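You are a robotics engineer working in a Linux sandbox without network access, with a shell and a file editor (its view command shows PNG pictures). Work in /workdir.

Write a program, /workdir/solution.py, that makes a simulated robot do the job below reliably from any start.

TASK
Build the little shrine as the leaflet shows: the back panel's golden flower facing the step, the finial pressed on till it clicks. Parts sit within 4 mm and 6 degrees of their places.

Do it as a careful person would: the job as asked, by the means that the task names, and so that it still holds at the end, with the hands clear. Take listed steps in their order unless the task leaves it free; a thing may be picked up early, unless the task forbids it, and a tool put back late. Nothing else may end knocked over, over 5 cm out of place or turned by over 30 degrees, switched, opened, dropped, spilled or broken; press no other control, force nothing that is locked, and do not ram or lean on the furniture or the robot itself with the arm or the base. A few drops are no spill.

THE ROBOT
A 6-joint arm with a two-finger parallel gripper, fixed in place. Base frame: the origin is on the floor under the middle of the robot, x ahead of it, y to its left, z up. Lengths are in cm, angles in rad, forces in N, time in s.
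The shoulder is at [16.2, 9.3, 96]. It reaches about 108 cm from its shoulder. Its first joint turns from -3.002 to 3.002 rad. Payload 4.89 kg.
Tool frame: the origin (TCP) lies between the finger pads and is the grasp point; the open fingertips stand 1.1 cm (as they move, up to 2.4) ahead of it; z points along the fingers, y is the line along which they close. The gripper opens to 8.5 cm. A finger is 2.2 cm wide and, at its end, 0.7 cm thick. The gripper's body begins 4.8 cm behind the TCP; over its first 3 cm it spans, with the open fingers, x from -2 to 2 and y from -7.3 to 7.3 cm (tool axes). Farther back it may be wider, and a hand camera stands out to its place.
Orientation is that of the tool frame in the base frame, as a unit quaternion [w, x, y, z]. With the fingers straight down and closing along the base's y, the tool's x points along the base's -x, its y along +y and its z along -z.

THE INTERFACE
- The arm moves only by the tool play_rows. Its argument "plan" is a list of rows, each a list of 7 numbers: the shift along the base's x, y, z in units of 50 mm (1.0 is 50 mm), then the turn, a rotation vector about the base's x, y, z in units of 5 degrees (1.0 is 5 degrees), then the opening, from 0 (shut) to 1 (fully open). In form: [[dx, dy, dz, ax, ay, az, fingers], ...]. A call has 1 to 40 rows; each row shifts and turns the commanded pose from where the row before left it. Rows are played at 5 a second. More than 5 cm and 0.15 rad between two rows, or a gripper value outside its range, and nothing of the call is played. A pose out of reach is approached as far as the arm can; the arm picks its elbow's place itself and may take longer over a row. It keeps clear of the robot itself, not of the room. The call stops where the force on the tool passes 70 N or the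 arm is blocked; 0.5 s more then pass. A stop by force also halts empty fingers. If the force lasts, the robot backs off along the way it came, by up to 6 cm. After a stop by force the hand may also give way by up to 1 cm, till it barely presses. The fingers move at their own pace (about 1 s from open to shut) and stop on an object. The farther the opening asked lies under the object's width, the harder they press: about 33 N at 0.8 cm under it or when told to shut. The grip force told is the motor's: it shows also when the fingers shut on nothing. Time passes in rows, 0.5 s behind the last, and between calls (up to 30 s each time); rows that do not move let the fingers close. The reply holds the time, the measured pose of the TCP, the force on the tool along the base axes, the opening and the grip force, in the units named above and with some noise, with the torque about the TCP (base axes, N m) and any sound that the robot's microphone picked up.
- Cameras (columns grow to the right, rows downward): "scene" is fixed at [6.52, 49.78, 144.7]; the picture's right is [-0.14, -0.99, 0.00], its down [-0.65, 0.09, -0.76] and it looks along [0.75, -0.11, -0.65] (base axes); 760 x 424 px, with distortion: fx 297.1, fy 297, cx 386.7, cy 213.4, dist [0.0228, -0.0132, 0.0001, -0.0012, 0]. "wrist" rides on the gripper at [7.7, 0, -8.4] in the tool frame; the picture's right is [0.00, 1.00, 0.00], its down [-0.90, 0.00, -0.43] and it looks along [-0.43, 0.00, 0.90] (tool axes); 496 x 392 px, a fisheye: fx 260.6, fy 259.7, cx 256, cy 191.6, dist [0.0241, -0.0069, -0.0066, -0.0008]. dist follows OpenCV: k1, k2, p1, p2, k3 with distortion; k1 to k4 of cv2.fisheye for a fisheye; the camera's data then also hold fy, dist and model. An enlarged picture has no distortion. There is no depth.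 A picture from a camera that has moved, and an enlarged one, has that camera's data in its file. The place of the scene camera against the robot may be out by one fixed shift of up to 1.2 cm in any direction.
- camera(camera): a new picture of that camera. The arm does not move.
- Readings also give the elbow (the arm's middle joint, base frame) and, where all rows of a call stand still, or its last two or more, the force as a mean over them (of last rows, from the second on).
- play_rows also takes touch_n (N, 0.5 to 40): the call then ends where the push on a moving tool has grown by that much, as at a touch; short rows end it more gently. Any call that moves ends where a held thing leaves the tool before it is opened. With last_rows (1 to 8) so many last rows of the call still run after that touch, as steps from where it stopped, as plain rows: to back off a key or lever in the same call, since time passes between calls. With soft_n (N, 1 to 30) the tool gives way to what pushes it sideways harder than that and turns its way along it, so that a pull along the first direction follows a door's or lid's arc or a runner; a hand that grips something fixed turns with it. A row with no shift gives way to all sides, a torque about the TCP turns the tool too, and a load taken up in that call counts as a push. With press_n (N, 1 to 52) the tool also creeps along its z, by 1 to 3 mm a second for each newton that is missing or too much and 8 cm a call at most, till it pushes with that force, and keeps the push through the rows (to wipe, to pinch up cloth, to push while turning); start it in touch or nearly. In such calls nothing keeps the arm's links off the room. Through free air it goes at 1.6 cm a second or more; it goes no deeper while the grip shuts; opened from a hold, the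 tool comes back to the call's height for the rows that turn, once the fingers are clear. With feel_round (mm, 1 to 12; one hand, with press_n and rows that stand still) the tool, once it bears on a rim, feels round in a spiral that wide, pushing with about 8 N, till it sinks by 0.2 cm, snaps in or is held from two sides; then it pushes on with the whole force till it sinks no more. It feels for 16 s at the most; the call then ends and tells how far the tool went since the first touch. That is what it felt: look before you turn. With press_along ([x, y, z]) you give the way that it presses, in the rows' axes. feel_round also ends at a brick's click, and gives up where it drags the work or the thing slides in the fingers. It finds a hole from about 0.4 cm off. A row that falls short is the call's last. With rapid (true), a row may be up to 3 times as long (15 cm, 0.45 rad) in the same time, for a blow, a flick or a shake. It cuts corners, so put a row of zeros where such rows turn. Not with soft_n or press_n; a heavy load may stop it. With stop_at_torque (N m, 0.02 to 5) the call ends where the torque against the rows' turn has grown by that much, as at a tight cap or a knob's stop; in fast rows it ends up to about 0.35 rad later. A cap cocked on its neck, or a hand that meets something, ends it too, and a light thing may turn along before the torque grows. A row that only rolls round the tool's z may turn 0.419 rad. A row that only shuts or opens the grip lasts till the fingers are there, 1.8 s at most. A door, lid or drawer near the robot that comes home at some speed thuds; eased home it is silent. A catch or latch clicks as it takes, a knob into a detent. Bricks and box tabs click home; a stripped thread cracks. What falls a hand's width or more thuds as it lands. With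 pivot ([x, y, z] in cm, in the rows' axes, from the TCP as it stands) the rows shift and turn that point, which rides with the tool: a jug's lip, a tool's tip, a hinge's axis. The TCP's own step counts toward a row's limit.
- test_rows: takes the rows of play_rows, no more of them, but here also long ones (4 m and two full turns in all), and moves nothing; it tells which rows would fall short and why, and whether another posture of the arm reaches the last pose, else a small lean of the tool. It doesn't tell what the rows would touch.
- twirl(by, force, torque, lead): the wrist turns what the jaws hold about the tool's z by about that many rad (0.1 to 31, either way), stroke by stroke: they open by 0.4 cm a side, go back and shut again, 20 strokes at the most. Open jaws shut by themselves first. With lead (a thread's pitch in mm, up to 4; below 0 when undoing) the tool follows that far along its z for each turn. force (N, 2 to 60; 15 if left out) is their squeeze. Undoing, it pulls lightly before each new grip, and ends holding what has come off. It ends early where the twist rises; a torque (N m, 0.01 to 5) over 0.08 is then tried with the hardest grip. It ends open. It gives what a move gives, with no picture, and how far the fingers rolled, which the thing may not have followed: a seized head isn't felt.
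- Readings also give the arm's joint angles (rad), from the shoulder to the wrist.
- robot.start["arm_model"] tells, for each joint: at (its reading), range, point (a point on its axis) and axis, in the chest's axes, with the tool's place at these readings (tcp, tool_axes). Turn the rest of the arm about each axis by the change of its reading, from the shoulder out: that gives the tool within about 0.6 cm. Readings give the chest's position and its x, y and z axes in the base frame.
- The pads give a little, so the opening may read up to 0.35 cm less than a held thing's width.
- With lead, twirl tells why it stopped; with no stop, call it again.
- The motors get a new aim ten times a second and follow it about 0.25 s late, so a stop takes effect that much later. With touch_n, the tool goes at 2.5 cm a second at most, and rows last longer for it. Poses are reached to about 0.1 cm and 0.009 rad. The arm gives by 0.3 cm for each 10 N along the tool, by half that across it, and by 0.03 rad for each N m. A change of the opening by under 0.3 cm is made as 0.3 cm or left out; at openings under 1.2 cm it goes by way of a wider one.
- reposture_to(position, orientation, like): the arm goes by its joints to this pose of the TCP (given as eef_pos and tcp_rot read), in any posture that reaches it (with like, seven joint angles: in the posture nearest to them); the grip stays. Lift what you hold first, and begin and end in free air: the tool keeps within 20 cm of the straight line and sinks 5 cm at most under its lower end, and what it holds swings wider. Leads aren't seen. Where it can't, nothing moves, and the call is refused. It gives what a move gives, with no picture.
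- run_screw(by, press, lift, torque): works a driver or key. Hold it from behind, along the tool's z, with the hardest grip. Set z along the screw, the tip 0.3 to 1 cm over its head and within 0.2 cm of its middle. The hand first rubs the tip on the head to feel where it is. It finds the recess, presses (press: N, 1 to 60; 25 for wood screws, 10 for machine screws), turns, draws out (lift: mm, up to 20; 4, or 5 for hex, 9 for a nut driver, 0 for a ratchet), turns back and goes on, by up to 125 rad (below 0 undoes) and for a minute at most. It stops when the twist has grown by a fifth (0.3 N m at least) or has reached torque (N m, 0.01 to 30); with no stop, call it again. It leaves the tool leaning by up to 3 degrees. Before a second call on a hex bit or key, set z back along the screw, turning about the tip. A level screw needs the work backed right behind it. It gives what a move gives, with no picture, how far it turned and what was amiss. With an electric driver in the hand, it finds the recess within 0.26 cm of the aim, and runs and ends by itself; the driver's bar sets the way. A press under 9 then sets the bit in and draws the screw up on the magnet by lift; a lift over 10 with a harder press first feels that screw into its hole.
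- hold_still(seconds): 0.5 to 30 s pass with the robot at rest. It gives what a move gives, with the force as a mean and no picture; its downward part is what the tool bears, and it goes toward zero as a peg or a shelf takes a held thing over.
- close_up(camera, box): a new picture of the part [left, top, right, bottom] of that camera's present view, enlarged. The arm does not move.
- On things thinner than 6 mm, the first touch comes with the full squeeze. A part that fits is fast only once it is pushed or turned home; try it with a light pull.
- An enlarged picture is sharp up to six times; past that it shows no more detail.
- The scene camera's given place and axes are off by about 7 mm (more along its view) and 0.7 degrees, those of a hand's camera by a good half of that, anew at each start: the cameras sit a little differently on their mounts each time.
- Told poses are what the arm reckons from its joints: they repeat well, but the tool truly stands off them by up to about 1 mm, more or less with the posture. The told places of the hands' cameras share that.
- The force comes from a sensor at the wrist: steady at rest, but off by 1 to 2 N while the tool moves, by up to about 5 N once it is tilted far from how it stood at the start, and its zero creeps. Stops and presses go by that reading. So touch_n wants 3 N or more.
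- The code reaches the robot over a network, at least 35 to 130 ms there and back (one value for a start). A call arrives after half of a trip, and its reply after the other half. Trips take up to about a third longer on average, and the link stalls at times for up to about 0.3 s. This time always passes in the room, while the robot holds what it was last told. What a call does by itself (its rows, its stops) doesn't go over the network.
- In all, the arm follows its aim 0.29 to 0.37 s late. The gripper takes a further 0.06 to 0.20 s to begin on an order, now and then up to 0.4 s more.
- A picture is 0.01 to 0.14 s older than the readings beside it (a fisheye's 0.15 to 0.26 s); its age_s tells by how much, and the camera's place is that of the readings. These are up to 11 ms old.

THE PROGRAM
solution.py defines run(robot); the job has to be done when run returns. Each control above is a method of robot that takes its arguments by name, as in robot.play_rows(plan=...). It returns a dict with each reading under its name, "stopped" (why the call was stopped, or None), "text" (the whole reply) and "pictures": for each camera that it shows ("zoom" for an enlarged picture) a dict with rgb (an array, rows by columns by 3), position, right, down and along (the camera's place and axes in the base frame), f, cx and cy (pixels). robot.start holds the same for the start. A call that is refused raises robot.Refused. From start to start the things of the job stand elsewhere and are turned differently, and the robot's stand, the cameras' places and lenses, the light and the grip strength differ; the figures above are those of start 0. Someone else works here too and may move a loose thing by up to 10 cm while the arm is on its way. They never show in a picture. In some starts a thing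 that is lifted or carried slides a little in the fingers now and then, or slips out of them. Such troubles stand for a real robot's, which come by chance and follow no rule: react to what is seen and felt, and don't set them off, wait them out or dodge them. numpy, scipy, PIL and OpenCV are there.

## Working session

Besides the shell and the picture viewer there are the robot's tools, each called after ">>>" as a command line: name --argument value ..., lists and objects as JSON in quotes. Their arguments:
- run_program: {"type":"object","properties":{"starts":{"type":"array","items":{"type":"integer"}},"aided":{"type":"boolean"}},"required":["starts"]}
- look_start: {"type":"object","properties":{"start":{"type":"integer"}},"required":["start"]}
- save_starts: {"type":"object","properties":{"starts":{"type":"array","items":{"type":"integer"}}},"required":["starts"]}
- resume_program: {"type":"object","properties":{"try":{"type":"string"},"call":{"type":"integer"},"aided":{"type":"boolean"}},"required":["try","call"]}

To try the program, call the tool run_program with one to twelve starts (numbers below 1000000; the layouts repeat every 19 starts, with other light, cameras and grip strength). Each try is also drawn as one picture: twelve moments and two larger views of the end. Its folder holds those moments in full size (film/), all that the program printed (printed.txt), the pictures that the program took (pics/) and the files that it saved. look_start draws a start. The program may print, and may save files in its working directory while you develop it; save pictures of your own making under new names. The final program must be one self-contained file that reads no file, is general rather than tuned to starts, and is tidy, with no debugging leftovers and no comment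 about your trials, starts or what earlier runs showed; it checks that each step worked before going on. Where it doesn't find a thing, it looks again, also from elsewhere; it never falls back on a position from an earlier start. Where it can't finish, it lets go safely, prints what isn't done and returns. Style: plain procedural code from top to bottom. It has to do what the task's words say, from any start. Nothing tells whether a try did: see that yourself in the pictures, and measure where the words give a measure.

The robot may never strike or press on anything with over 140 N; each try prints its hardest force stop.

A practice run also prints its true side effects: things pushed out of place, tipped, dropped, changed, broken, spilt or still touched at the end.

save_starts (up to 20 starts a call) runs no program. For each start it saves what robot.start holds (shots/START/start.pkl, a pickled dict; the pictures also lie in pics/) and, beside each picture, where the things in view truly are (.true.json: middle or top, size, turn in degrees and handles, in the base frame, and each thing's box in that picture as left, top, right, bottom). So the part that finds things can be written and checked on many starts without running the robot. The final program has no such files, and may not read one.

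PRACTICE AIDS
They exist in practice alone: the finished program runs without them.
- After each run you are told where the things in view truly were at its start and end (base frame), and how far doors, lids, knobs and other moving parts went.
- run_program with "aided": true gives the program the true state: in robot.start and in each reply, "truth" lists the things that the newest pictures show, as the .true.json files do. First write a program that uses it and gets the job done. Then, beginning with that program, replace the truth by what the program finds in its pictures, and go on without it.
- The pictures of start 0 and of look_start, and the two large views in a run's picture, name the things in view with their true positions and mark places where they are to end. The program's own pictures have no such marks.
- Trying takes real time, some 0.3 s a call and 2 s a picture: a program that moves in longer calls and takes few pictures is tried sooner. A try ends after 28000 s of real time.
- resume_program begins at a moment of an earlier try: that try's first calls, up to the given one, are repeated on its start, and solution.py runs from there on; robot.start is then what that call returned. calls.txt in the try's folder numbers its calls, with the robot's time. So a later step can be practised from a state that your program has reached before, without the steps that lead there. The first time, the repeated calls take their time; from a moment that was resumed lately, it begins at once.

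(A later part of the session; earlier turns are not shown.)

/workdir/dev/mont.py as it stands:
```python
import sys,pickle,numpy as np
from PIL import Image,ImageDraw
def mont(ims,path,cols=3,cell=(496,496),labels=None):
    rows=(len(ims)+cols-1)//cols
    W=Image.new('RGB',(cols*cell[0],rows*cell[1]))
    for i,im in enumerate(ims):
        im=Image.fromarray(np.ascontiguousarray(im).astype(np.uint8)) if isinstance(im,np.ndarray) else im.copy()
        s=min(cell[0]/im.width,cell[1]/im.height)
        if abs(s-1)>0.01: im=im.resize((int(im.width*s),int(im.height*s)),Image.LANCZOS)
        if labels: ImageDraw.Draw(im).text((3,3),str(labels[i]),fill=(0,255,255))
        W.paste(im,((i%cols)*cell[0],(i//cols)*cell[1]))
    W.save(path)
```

>>> run_program --starts '[6,7,12,15,9,17]' --aided true

```text
start 6: the program ran to its end; ended at 68 s after 28 calls; force stops 0; side effects: none; picture: runs/006_start6/film.png
truly, at the start (base frame, cm): shrine plinth middle [86.4, 4.7, 75.5], turned -51.0 degrees; shrine pillar middle [61.5, 26.0, 80.9], turned -46.0 degrees; shrine pillar middle [64.7, 22.8, 80.9], turned -46.0 degrees; shrine pillar middle [67.8, 19.6, 80.9], turned -46.0 degrees; shrine pillar middle [70.9, 16.4, 80.9], turned -46.0 degrees; green side rail middle [57.3, 18.1, 76.9], turned 44.0 degrees; green side rail middle [62.9, 12.4, 76.9], turned 44.0 degrees; painted back panel middle [72.0, 26.8, 79.4], turned -46.0 degrees; shrine roof middle [105.6, -12.3, 76.6], turned -48.0 degrees; square tower tier middle [91.8, -16.4, 75.9], turned -48.0 degrees; ribbed tower dome middle [96.3, -21.4, 76.2], turned -48.0 degrees; small tower finial middle [100.3, -25.8, 76.3], turned -48.0 degrees; shrine pillar tray middle [65.2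, 20.1, 74.9], turned -46.0 degrees
truly, at the end (base frame, cm): shrine plinth middle [86.4, 4.7, 75.5], turned -51.0 degrees; green side rail middle [57.3, 18.1, 76.9], turned 44.0 degrees; shrine roof middle [105.6, -12.3, 76.6], turned -48.0 degrees; square tower tier middle [91.8, -16.4, 75.9], turned -48.0 degrees; ribbed tower dome middle [96.3, -21.4, 76.2], turned -48.0 degrees; small tower finial middle [100.3, -25.8, 76.3], turned -48.0 degrees; shrine roof tray middle [102.0, -15.5, 74.6], turned -48.0 degrees
short [ 0.044 -0.046  0.204  0.    -0.003  0.001]

start 7: the program ran to its end; ended at 69 s after 28 calls; force stops 0; side effects: none; picture: runs/006_start7/film.png
truly, at the start (base frame, cm): shrine plinth middle [76.4, 14.9, 75.5], turned -38.0 degrees; shrine pillar middle [51.3, 37.5, 80.9], turned -52.0 degrees; shrine pillar middle [54.1, 34.0, 80.9], turned -52.0 degrees; shrine pillar middle [56.8, 30.4, 80.9], turned -52.0 degrees; shrine pillar middle [59.6, 26.9, 80.9], turned -52.0 degrees; green side rail middle [46.3, 30.2, 76.9], turned 38.0 degrees; green side rail middle [51.2, 23.8, 76.9], turned 38.0 degrees; painted back panel middle [61.8, 37.1, 79.4], turned -52.0 degrees; shrine roof middle [96.8, 0.8, 76.6], turned -45.0 degrees; square tower tier middle [83.2, -4.0, 75.9], turned -45.0 degrees; ribbed tower dome middle [88.0, -8.8, 76.2], turned -45.0 degrees; small tower finial middle [92.2, -13.0, 76.3], turned -45.0 degrees
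truly, at the end (base frame, cm): shrine plinth middle [76.4, 14.9, 75.5], turned -38.0 degrees; shrine pillar middle [51.3, 37.5, 80.9], turned -52.0 degrees; shrine pillar middle [54.1, 34.0, 80.9], turned -52.0 degrees; shrine pillar middle [56.8, 30.4, 80.9], turned -52.0 degrees; shrine pillar middle [59.6, 26.9, 80.9], turned -52.0 degrees; green side rail middle [46.3, 30.2, 76.9], turned 38.0 degrees; green side rail middle [51.2, 23.8, 76.9], turned 38.0 degrees; painted back panel middle [61.8, 37.1, 79.4], turned -52.0 degrees; shrine roof middle [96.8, 0.8, 76.6], turned -45.0 degrees; square tower tier middle [83.2, -4.0, 75.9], turned -45.0 degrees; ribbed tower dome middle [88.0, -8.8, 76.2], turned -45.0 degrees; small tower finial middle [92.2, -13.0, 76.3], turned -45.0 degrees; shrine roof tray middle [93.4, -2.6, 74.6], turned -45.0 degrees
short [0.048 0.069 0.156 0.002 0.002 0.   ]
short [-0.018  0.184  0.024  0.001 -0.004 -0.002]

start 12: the program ran to its end; ended at 69 s after 28 calls; force stops 0; side effects: none; picture: runs/006_start12/film.png
truly, at the start (base frame, cm): shrine plinth middle [83.9, 14.6, 75.5], turned -49.0 degrees; shrine pillar middle [56.2, 35.5, 80.9], turned -41.0 degrees; shrine pillar middle [59.7, 32.5, 80.9], turned -41.0 degrees; shrine pillar middle [63.1, 29.6, 80.9], turned -41.0 degrees; shrine pillar middle [66.5, 26.6, 80.9], turned -41.0 degrees; green side rail middle [52.8, 27.2, 76.9], turned 49.0 degrees; green side rail middle [58.8, 22.0, 76.9], turned 49.0 degrees; painted back panel middle [66.6, 37.1, 79.4], turned -41.0 degrees; shrine roof middle [103.6, -1.0, 76.6], turned -44.0 degrees; square tower tier middle [90.2, -6.2, 75.9], turned -44.0 degrees; ribbed tower dome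 middle [95.0, -10.8, 76.2], turned -44.0 degrees; small tower finial middle [99.4, -15.0, 76.3], turned -44.0 degrees
truly, at the end (base frame, cm): shrine plinth middle [83.9, 14.6, 75.5], turned -49.0 degrees; shrine pillar middle [56.2, 35.5, 80.9], turned -41.0 degrees; shrine pillar middle [59.7, 32.5, 80.9], turned -41.0 degrees; shrine pillar middle [63.1, 29.6, 80.9], turned -41.0 degrees; shrine pillar middle [66.5, 26.6, 80.9], turned -41.0 degrees; green side rail middle [52.8, 27.2, 76.9], turned 49.0 degrees; green side rail middle [58.8, 22.0, 76.9], turned 49.0 degrees; painted back panel middle [66.6, 37.1, 79.4], turned -41.0 degrees; shrine roof middle [103.6, -1.0, 76.6], turned -44.0 degrees; square tower tier middle [90.2, -6.2, 75.9], turned -44.0 degrees; ribbed tower dome middle [95.0, -10.8, 76.2], turned -44.0 degrees; small tower finial middle [99.4, -15.0, 76.3], turned -44.0 degrees; shrine roof tray middle [100.3, -4.5, 74.6], turned -44.0 degrees
short [-0.132  0.022 -0.134 -0.001 -0.003  0.001]
short [-0.151  0.104  0.002  0.002  0.001  0.003]
short [ 0.135 -0.105  0.111 -0.005 -0.002 -0.006]
short [0.043 0.148 0.    0.005 0.001 0.007]

start 15: the program ran to its end; ended at 68 s after 28 calls; force stops 0; side effects: none; picture: runs/006_start15/film.png
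truly, at the start (base frame, cm): shrine plinth middle [77.5, 13.9, 75.5], turned -48.0 degrees; shrine pillar middle [55.3, 33.8, 80.9], turned -45.0 degrees; shrine pillar middle [58.5, 30.6, 80.9], turned -45.0 degrees; shrine pillar middle [61.7, 27.4, 80.9], turned -45.0 degrees; shrine pillar middle [64.9, 24.2, 80.9], turned -45.0 degrees; green side rail middle [51.3, 25.8, 76.9], turned 45.0 degrees; green side rail middle [56.9, 20.2, 76.9], turned 45.0 degrees; painted back panel middle [65.8, 34.6, 79.4], turned -45.0 degrees; shrine roof middle [98.9, -3.3, 76.6], turned -44.0 degrees; square tower tier middle [85.4, -8.3, 75.9], turned -44.0 degrees; ribbed tower dome middle [90.2, -13.0, 76.2], turned -44.0 degrees; small tower finial middle [94.5, -17.1, 76.3], turned -44.0 degrees; shrine pillar tray middle [59.0, 27.9, 74.9], turned -45.0 degrees
truly, at the end (base frame, cm): shrine plinth middle [77.5, 13.9, 75.5], turned -48.0 degrees; shrine pillar middle [55.3, 33.8, 80.9], turned -45.0 degrees; shrine pillar middle [58.5, 30.6, 80.9], turned -45.0 degrees; shrine pillar middle [61.7, 27.4, 80.9], turned -45.0 degrees; shrine pillar middle [64.9, 24.2, 80.9], turned -45.0 degrees; green side rail middle [51.3, 25.8, 76.9], turned 45.0 degrees; green side rail middle [56.9, 20.2, 76.9], turned 45.0 degrees; painted back panel middle [65.8, 34.6, 79.4], turned -45.0 degrees; shrine roof middle [98.9, -3.3, 76.6], turned -44.0 degrees; square tower tier middle [85.4, -8.3, 75.9], turned -44.0 degrees; ribbed tower dome middle [90.2, -13.0, 76.2], turned -44.0 degrees; small tower finial middle [94.5, -17.1, 76.3], turned -44.0 degrees; shrine roof tray middle [95.5, -6.7, 74.6], turned -44.0 degrees
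short [-0.031  0.15  -0.011  0.002  0.     0.002]
short [-0.131  0.055 -0.056 -0.001 -0.001 -0.001]

start 9: the program ran to its end; ended at 65 s after 28 calls; force stops 0; side effects: none; picture: runs/006_start9/film.png
truly, at the start (base frame, cm): shrine plinth middle [67.8, 8.8, 75.5], turned -31.0 degrees; shrine pillar middle [43.1, 28.4, 80.9], turned -47.0 degrees; shrine pillar middle [46.2, 25.1, 80.9], turned -47.0 degrees; shrine pillar middle [49.3, 21.8, 80.9], turned -47.0 degrees; shrine pillar middle [52.3, 18.5, 80.9], turned -47.0 degrees; green side rail middle [38.8, 20.6, 76.9], turned 43.0 degrees; green side rail middle [44.3, 14.7, 76.9], turned 43.0 degrees; painted back panel middle [53.6, 28.9, 79.4], turned -47.0 degrees; shrine roof middle [86.4, -8.8, 76.6], turned -41.0 degrees; square tower tier middle [73.2, -14.5, 75.9], turned -41.0 degrees; ribbed tower dome middle [78.2, -18.9, 76.2], turned -41.0 degrees; small tower finial middle [82.7, -22.9, 76.3], turned -41.0 degrees; shrine pillar tray middle [46.6, 22.4, 74.9], turned -47.0 degrees; little shrine leaflet middle [86.9, 29.4, 87.3], turned -44.0 degrees
truly, at the end (base frame, cm): shrine plinth middle [67.8, 8.8, 75.5], turned -31.0 degrees; green side rail middle [38.8, 20.6, 76.9], turned 43.0 degrees; green side rail middle [44.3, 14.7, 76.9], turned 43.0 degrees; painted back panel middle [53.6, 28.9, 79.4], turned -47.0 degrees; shrine roof middle [86.4, -8.8, 76.6], turned -41.0 degrees; square tower tier middle [73.2, -14.5, 75.9], turned -41.0 degrees; ribbed tower dome middle [78.2, -18.9, 76.2], turned -41.0 degrees; small tower finial middle [82.7, -22.9, 76.3], turned -41.0 degrees; shrine roof tray middle [83.2, -12.4, 74.6], turned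 -41.0 degrees
short [ 0.154  0.015  0.073 -0.001 -0.    -0.001]
short [ 0.039  0.154 -0.011  0.001 -0.001 -0.001]
short [-4.3182e+01 -2.8231e+01 -9.7500e-01  2.7700e-01  2.0000e-03  1.0320e+00]
short [-0.029 -0.137  0.102  0.001  0.001  0.003]

start 17: the program ran to its end; ended at 69 s after 28 calls; force stops 0; side effects: none; picture: runs/006_start17/film.png
truly, at the start (base frame, cm): shrine plinth middle [82.5, 2.1, 75.5], turned -35.0 degrees; shrine pillar middle [57.4, 22.2, 80.9], turned -43.0 degrees; shrine pillar middle [60.7, 19.1, 80.9], turned -43.0 degrees; shrine pillar middle [64.0, 16.1, 80.9], turned -43.0 degrees; shrine pillar middle [67.4, 13.0, 80.9], turned -43.0 degrees; green side rail middle [53.7, 14.0, 76.9], turned 47.0 degrees; green side rail middle [59.6, 8.6, 76.9], turned 47.0 degrees; painted back panel middle [67.8, 23.5, 79.4], turned -43.0 degrees; shrine roof middle [104.1, -15.1, 76.6], turned -37.0 degrees; square tower tier middle [91.3, -21.7, 75.9], turned -37.0 degrees; ribbed tower dome middle [96.6, -25.7, 76.2], turned -37.0 degrees; small tower finial middle [101.4, -29.4, 76.3], turned -37.0 degrees
truly, at the end (base frame, cm): shrine plinth middle [82.5, 2.1, 75.5], turned -35.0 degrees; shrine pillar middle [57.4, 22.2, 80.9], turned -43.0 degrees; shrine pillar middle [60.7, 19.1, 80.9], turned -43.0 degrees; shrine pillar middle [64.0, 16.1, 80.9], turned -43.0 degrees; shrine pillar middle [67.4, 13.0, 80.9], turned -43.0 degrees; painted back panel middle [67.8, 23.5, 79.4], turned -43.0 degrees; shrine roof middle [104.1, -15.1, 76.6], turned -37.0 degrees; square tower tier middle [91.3, -21.7, 75.9], turned -37.0 degrees; ribbed tower dome middle [96.6, -25.7, 76.2], turned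 -37.0 degrees; small tower finial middle [101.4, -29.4, 76.3], turned -37.0 degrees; shrine roof tray middle [101.2, -18.9, 74.6], turned -37.0 degrees
short [-0.108  0.035 -0.099  0.001 -0.002  0.002]
short [ 0.018 -0.145  0.051 -0.001  0.001  0.002]
```

```bash
cd /workdir; python3 -c "
import sys,glob; sys.path.insert(0,'dev')
from mont import *
o,T=pickle.load(open('runs/006_start9/out.pkl','rb'))
for x in o[:8]: print(x['tag'],x['tool'][:3,3],x['P'].round(1))
ims=[]
for s in ['005_start0','005_start10','006_start6','006_start15']:
    o,T=pickle.load(open('runs/%s/out.pkl'%s,'rb'))
    ims+=[o[i]['pic']['rgb'] for i in (0,4,5,6,7,8,9,12)]
mont(ims,'/tmp/a.png',8,(250,250))
"; cat runs/006_start9/calls.txt | sed -n 8,18p
```

```text
wide [ 67.61   6.8  115.03] [78  8 76]
cal [65.02  4.11 93.78] [68.3  9.6 77. ]
cal [64.05 12.19 94.25] [68.3  9.6 77. ]
cal [63.16  1.16 91.9 ] [68.3  9.6 77. ]
wide [ 39.51  19.36 108.63] [46. 23. 77.]
wide [ 84.06  -4.1  108.65] [91.4 -4.3 77. ]
panel [52.1  30.42 90.85] [53.6 28.9 79.4]
rail [28.8  26.76 98.05] [38.8 20.6 76.9]
8 13.0 s close_up
9 19.1 s play_rows
10 19.2 s close_up
11 27.0 s play_rows
12 27.1 s close_up
13 32.1 s play_rows
14 32.2 s close_up
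15 37.4 s play_rows
16 37.5 s close_up
17 40.4 s play_rows
18 40.5 s close_up
```

View /tmp/a.png

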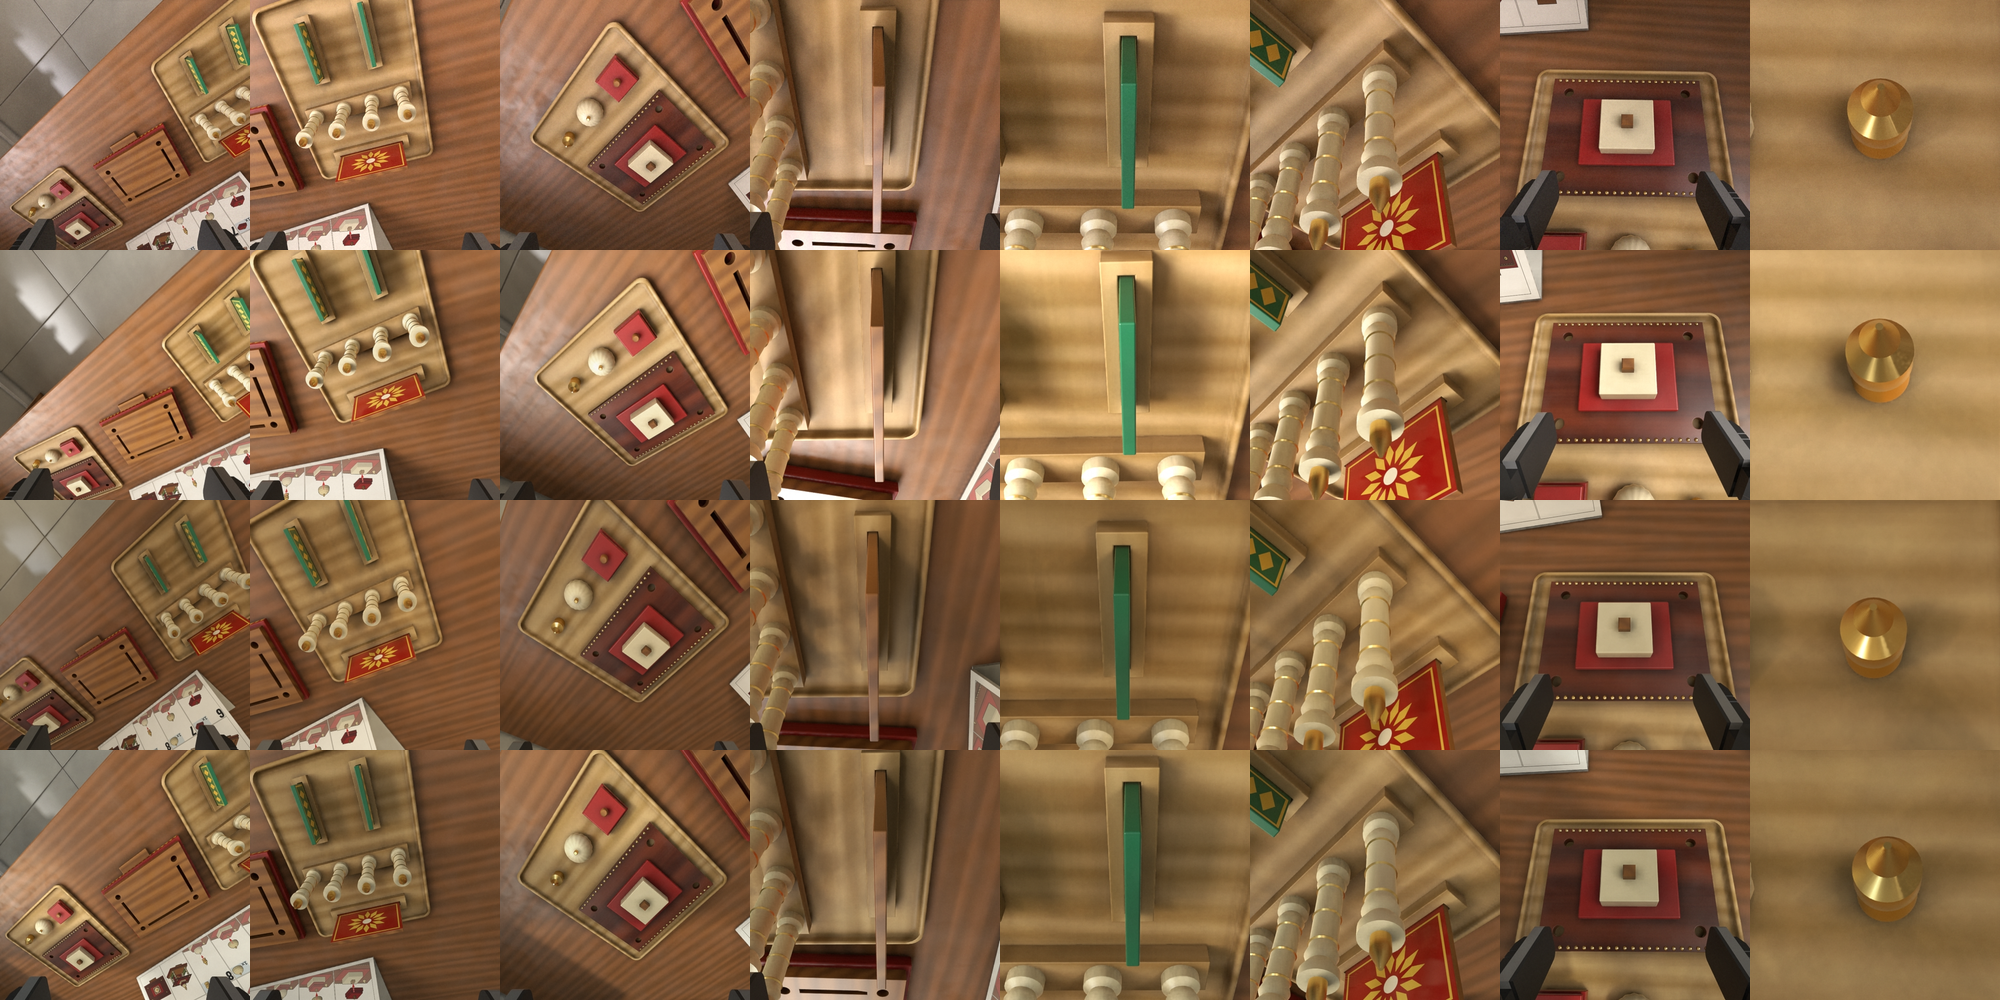

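```bash
cd /workdir; ls -la . dev runs; cat dev/p1_shapes.py
```

```text
.:
total 48
drwxr-xr-x  7 agent agent  4096 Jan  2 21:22 .
drwxr-xr-x 22 root  root   4096 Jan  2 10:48 ..
drwxr-xr-x  2 agent agent  4096 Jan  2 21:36 dev
drwxr-xr-x  2 agent agent  4096 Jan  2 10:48 pics
drwxr-xr-x 13 agent agent  4096 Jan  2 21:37 runs
drwxr-xr-x 21 agent agent  4096 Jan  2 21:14 shots
-rw-r--r--  1 agent agent 13754 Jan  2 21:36 solution.py
drwxr-xr-x  3 agent agent  4096 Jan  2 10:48 start0

dev:
total 56
drwxr-xr-x 2 agent agent 4096 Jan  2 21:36 .
drwxr-xr-x 7 agent agent 4096 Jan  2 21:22 ..
-rw-r--r-- 1 agent agent 1564 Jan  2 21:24 base.py
-rw-r--r-- 1 agent agent 1912 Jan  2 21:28 cal1.py
-rw-r--r-- 1 agent agent 3009 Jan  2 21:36 collect.py
-rw-r--r-- 1 agent agent 1641 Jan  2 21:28 dims.py
-rw-r--r-- 1 agent agent 1786 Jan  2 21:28 dims1.py
-rw-r--r-- 1 agent agent 2336 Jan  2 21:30 dims2.py
-rw-r--r-- 1 agent agent  712 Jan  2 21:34 dims3.py
-rw-r--r-- 1 agent agent  641 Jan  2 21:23 mont.py
-rw-r--r-- 1 agent agent 7128 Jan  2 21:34 p1_shapes.py
-rw-r--r-- 1 agent agent 3617 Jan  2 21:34 p2_arm.py
-rw-r--r-- 1 agent agent 4075 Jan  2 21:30 vis0.py

runs:
total 52
drwxr-xr-x 13 agent agent 4096 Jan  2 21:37 .
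drwxr-xr-x  7 agent agent 4096 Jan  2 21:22 ..
drwxr-xr-x  4 agent agent 4096 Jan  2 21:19 002_start1
drwxr-xr-x  4 agent agent 4096 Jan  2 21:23 003_start1
drwxr-xr-x  4 agent agent 4096 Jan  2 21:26 004_start1
drwxr-xr-x  4 agent agent 4096 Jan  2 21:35 005_start0
drwxr-xr-x  4 agent agent 4096 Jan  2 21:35 005_start10
drwxr-xr-x  4 agent agent 4096 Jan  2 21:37 006_start12
drwxr-xr-x  4 agent agent 4096 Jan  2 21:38 006_start15
drwxr-xr-x  4 agent agent 4096 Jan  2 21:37 006_start17
drwxr-xr-x  4 agent agent 4096 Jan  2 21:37 006_start6
drwxr-xr-x  4 agent agent 4096 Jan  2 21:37 006_start7
drwxr-xr-x  4 agent agent 4096 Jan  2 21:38 006_start9
"""Build the little shrine: back panel, rails, pillars, roof, tier, dome, finial.

Every part is found by fitting its edges to enlarged pictures of the hand camera, whose
mount is first calibrated on the plinth. Lengths are in cm; poses are 4x4 matrices.
"""
from types import SimpleNamespace

import cv2
import numpy as np
from numpy.linalg import inv, norm
from scipy.optimize import least_squares
from scipy.spatial.transform import Rotation

DEG = np.pi / 180
TABLE_Z = 74.0
TRAY_Z = TABLE_Z + 0.5
PLINTH_Z = TABLE_Z + 3.0


class Unfinished(Exception):
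    """The job cannot be carried on."""


# ---------------------------------------------------------------- poses

def shift(x=0.0, y=0.0, z=0.0):
    T = np.eye(4)
    T[:3, 3] = x, y, z
    return T


def turn(x=0.0, y=0.0, z=0.0):
    T = np.eye(4)
    T[:3, :3] = Rotation.from_rotvec([x, y, z]).as_matrix()
    return T


def from_six(d):
    return shift(*d[:3]) @ turn(*d[3:])


def to_six(T):
    return np.r_[T[:3, 3], Rotation.from_matrix(T[:3, :3]).as_rotvec()]


def carry(T, points):
    return points @ T[:3, :3].T + T[:3, 3]


def yaw_of(T):
    return np.arctan2(-T[0, 1], T[1, 1])


def lean_of(T):
    return np.arccos(np.clip(T[2, 2], -1, 1))


def wrap(angle, period=2 * np.pi):
    return (angle + period / 2) % period - period / 2


def hand_turn(heading, tilt):
    """Fingers down, leaning by tilt towards the heading; the camera trails the heading."""
    return turn(z=heading) @ turn(y=np.pi - tilt)


# ---------------------------------------------------------------- the parts
# boxes: (x, y, half x, half y, z from, z to); lathe: (z, radius), with the indices of the
# profile's soft bends in "smooth"; rings: (x, y, z, radius); loops: painted or cut outlines.
# A part's origin is the middle of its foot, the plinth's the middle of its top.

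def slot(x, y, hx, hy):
    return [(x - hx, y - hy, 0), (x + hx, y - hy, 0), (x + hx, y + hy, 0), (x - hx, y + hy, 0)]


def border(y, hx, middle, hz, width):
    return [[(-a, y, middle - b), (a, y, middle - b), (a, y, middle + b), (-a, y, middle + b)]
            for a, b in ((hx, hz), (hx - width, hz - width))]


def petal(angle):
    c, s = np.cos(angle), np.sin(angle)
    return [(r * c - w * s, -0.3, 5.53 + r * s + w * c)
            for r, w in ((1.03, 0), (2.1, 0.465), (3.35, 0), (2.1, -0.465))]


def diamond(x, y):
    return [(x - 0.505, y, 3.0), (x, y, 4.18), (x + 0.505, y, 3.0), (x, y, 1.82)]


CORNERS = [(7.2, 5.2), (-7.2, 5.2), (7.2, -5.2), (-7.2, -5.2)]
SHAPES = {
    "plinth": dict(
        boxes=[(0, 0, 9.5, 7.5, -1.5, 0), (0, 0, 10.1, 8.1, -3, -1.5), (0, -9, 3.7, 0.9, -3, -2)],
        rings=[(x, y, 0, 0.63) for x, y in CORNERS],
        loops=[slot(0, 5.2, 5.57, 0.335), slot(7.2, 0, 0.335, 3.57), slot(-7.2, 0, 0.335, 3.57)]),
    "panel": dict(
        boxes=[(0, 0, 5.5, 0.3, 0, 9.8)],
        loops=border(-0.3, 5.115, 5.5, 3.965, 0.185) + [petal(k * 30 * DEG) for k in range(12)]),
    "rail": dict(
        boxes=[(0, 0, 3.5, 0.3, 0, 4.8)],
        loops=[k for y in (-0.3, 0.3) for k in border(y, 3.38, 3.0, 1.66, 0.18)]
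        + [diamond(k * 1.16, y) for y in (-0.3, 0.3) for k in range(-2, 3)]),
    "pillar": dict(
        lathe=[(0, 0.45), (0.15, 0.58), (1.19, 0.58), (1.2, 1.1), (1.9, 1.1), (2.3, 0.75), (2.75, 0.98),
               (3.5, 0.81), (8.3, 0.81), (9.0, 0.97), (9.5, 0.77), (10.07, 1.1), (10.7, 1.1),
               (10.701, 0.5), (11.65, 0.5), (12.5, 0.1)],
        smooth=(1, 6, 7, 8, 9, 11, 14),
        rings=[(0, 0, z + dz, 0.85) for z in (3.65, 5.95, 8.2) for dz in (-0.1, 0.1)]),
    "roof": dict(
        boxes=[(0, 0, 9.2, 7.2, 0, 0.8), (0, 0, 5.2, 3.96, 0.8, 1.33), (0, 0, 2.8, 2.8, 1.33, 3.3),
               (0, 0, 0.59, 0.59, 3.3, 4.2)],
        rings=[(x, y, 0.8, 0.565) for x, y in CORNERS]),
    "tier": dict(
        boxes=[(0, 0, 2.3, 2.3, 0, 1.3), (0, 0, 2.1, 2.1, 1.3, 1.9)],
        lathe=[(1.9, 0.5), (2.7, 0.5), (2.9, 0.36)], smooth=(1,)),
    "dome": dict(
        lathe=[(0, 1.94), (0.45, 2.07), (1.15, 2.06), (1.95, 1.72), (2.52, 0.7), (2.6, 0.3),
               (3.25, 0.3), (3.4, 0.2)],
        smooth=(1, 2, 3, 4, 6)),
    "finial": dict(
        lathe=[(0, 0.89), (0.98, 0.79), (1.1, 0.92), (2.05, 0.955), (2.56, 0.4), (2.86, 0.555), (3.6, 0.11)]),
}


def is_inside(shape, P, margin=-0.01):
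    """Which of the points (in the shape's frame) lie in the shape grown by the margin."""
    x, y, z = P[..., 0], P[..., 1], P[..., 2]
    hit = np.zeros(x.shape, bool)
    for bx, by, hx, hy, z0, z1 in shape.get("boxes", ()):
        hit |= ((abs(x - bx) < hx + margin) & (abs(y - by) < hy + margin)
                & (z > z0 - margin) & (z < z1 + margin))
    if "lathe" in shape:
        zs, radii = np.array(shape["lathe"]).T
        hit |= (np.hypot(x, y) < np.interp(z, zs, radii) + margin) & (z > zs[0] - margin) & (z < zs[-1] + margin)
    return hit


def line_marks(a, b, gap):
    a, b = np.array(a, float), np.array(b, float)
    length = norm(b - a)
    n = max(1, round(length / gap))
    return np.c_[a + np.outer((np.arange(n) + 0.5) / n, b - a), np.tile((b - a) / length, (n, 1))]


def ring_marks(x, y, z, radius, gap):
    a = np.linspace(0, 2 * np.pi, max(8, int(2 * np.pi * radius / gap)), endpoint=False)
    return np.c_[x + radius * np.cos(a), y + radius * np.sin(a), z + 0 * a, -np.sin(a), np.cos(a), 0 * a]


def fixed_marks(shape, gap):
    """Points, each with its direction, on the edges that do not depend on the viewpoint."""
    known = shape.setdefault("marks", {})
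    if gap not in known:
        loops, marks = list(shape.get("loops", ())), []
        for x, y, hx, hy, z0, z1 in shape.get("boxes", ()):
            corners = [k[:2] for k in slot(x, y, hx, hy)]
            loops += [[(*k, z) for k in corners] for z in (z0, z1)]
            marks += [line_marks((*k, z0), (*k, z1), gap) for k in corners]
        marks += [line_marks(a, b, gap) for k in loops for a, b in zip(k, k[1:] + k[:1])]
        marks += [ring_marks(*k, gap) for k in shape.get("rings", ())]
        marks += [ring_marks(0, 0, z, r, gap) for i, (z, r) in enumerate(shape.get("lathe", ()))
                  if i not in shape.get("smooth", ())]
        known[gap] = np.vstack(marks)
    return known[gap]


def outline_marks(shape, eye, gap):
    """The same for the outline of a turned shape, as it shows from the eye."""
    profile, marks, limits = shape.get("lathe", ()), [], []
    away, bearing = max(np.hypot(*eye[:2]), 1e-6), np.arctan2(eye[1], eye[0])
    for (z0, r0), (z1, r1) in zip(profile, profile[1:]):
        limits.append((r0 + (r1 - r0) / (z1 - z0) * (eye[2] - z0)) / away)
        if abs(limits[-1]) < 1 and z1 - z0 > 0.05:
            for a in bearing + np.arccos(limits[-1]) * np.array([-1, 1]):
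                c, s = np.cos(a), np.sin(a)
                marks.append(line_marks((r0 * c, r0 * s, z0), (r1 * c, r1 * s, z1), gap))
    for i in shape.get("smooth", ()):
        ring = ring_marks(0, 0, *profile[i], gap)
        facing = np.cos(np.arctan2(ring[:, 1], ring[:, 0]) - bearing)
        marks.append(ring[(facing > limits[i - 1]) != (facing > limits[i])])
    return marks
```

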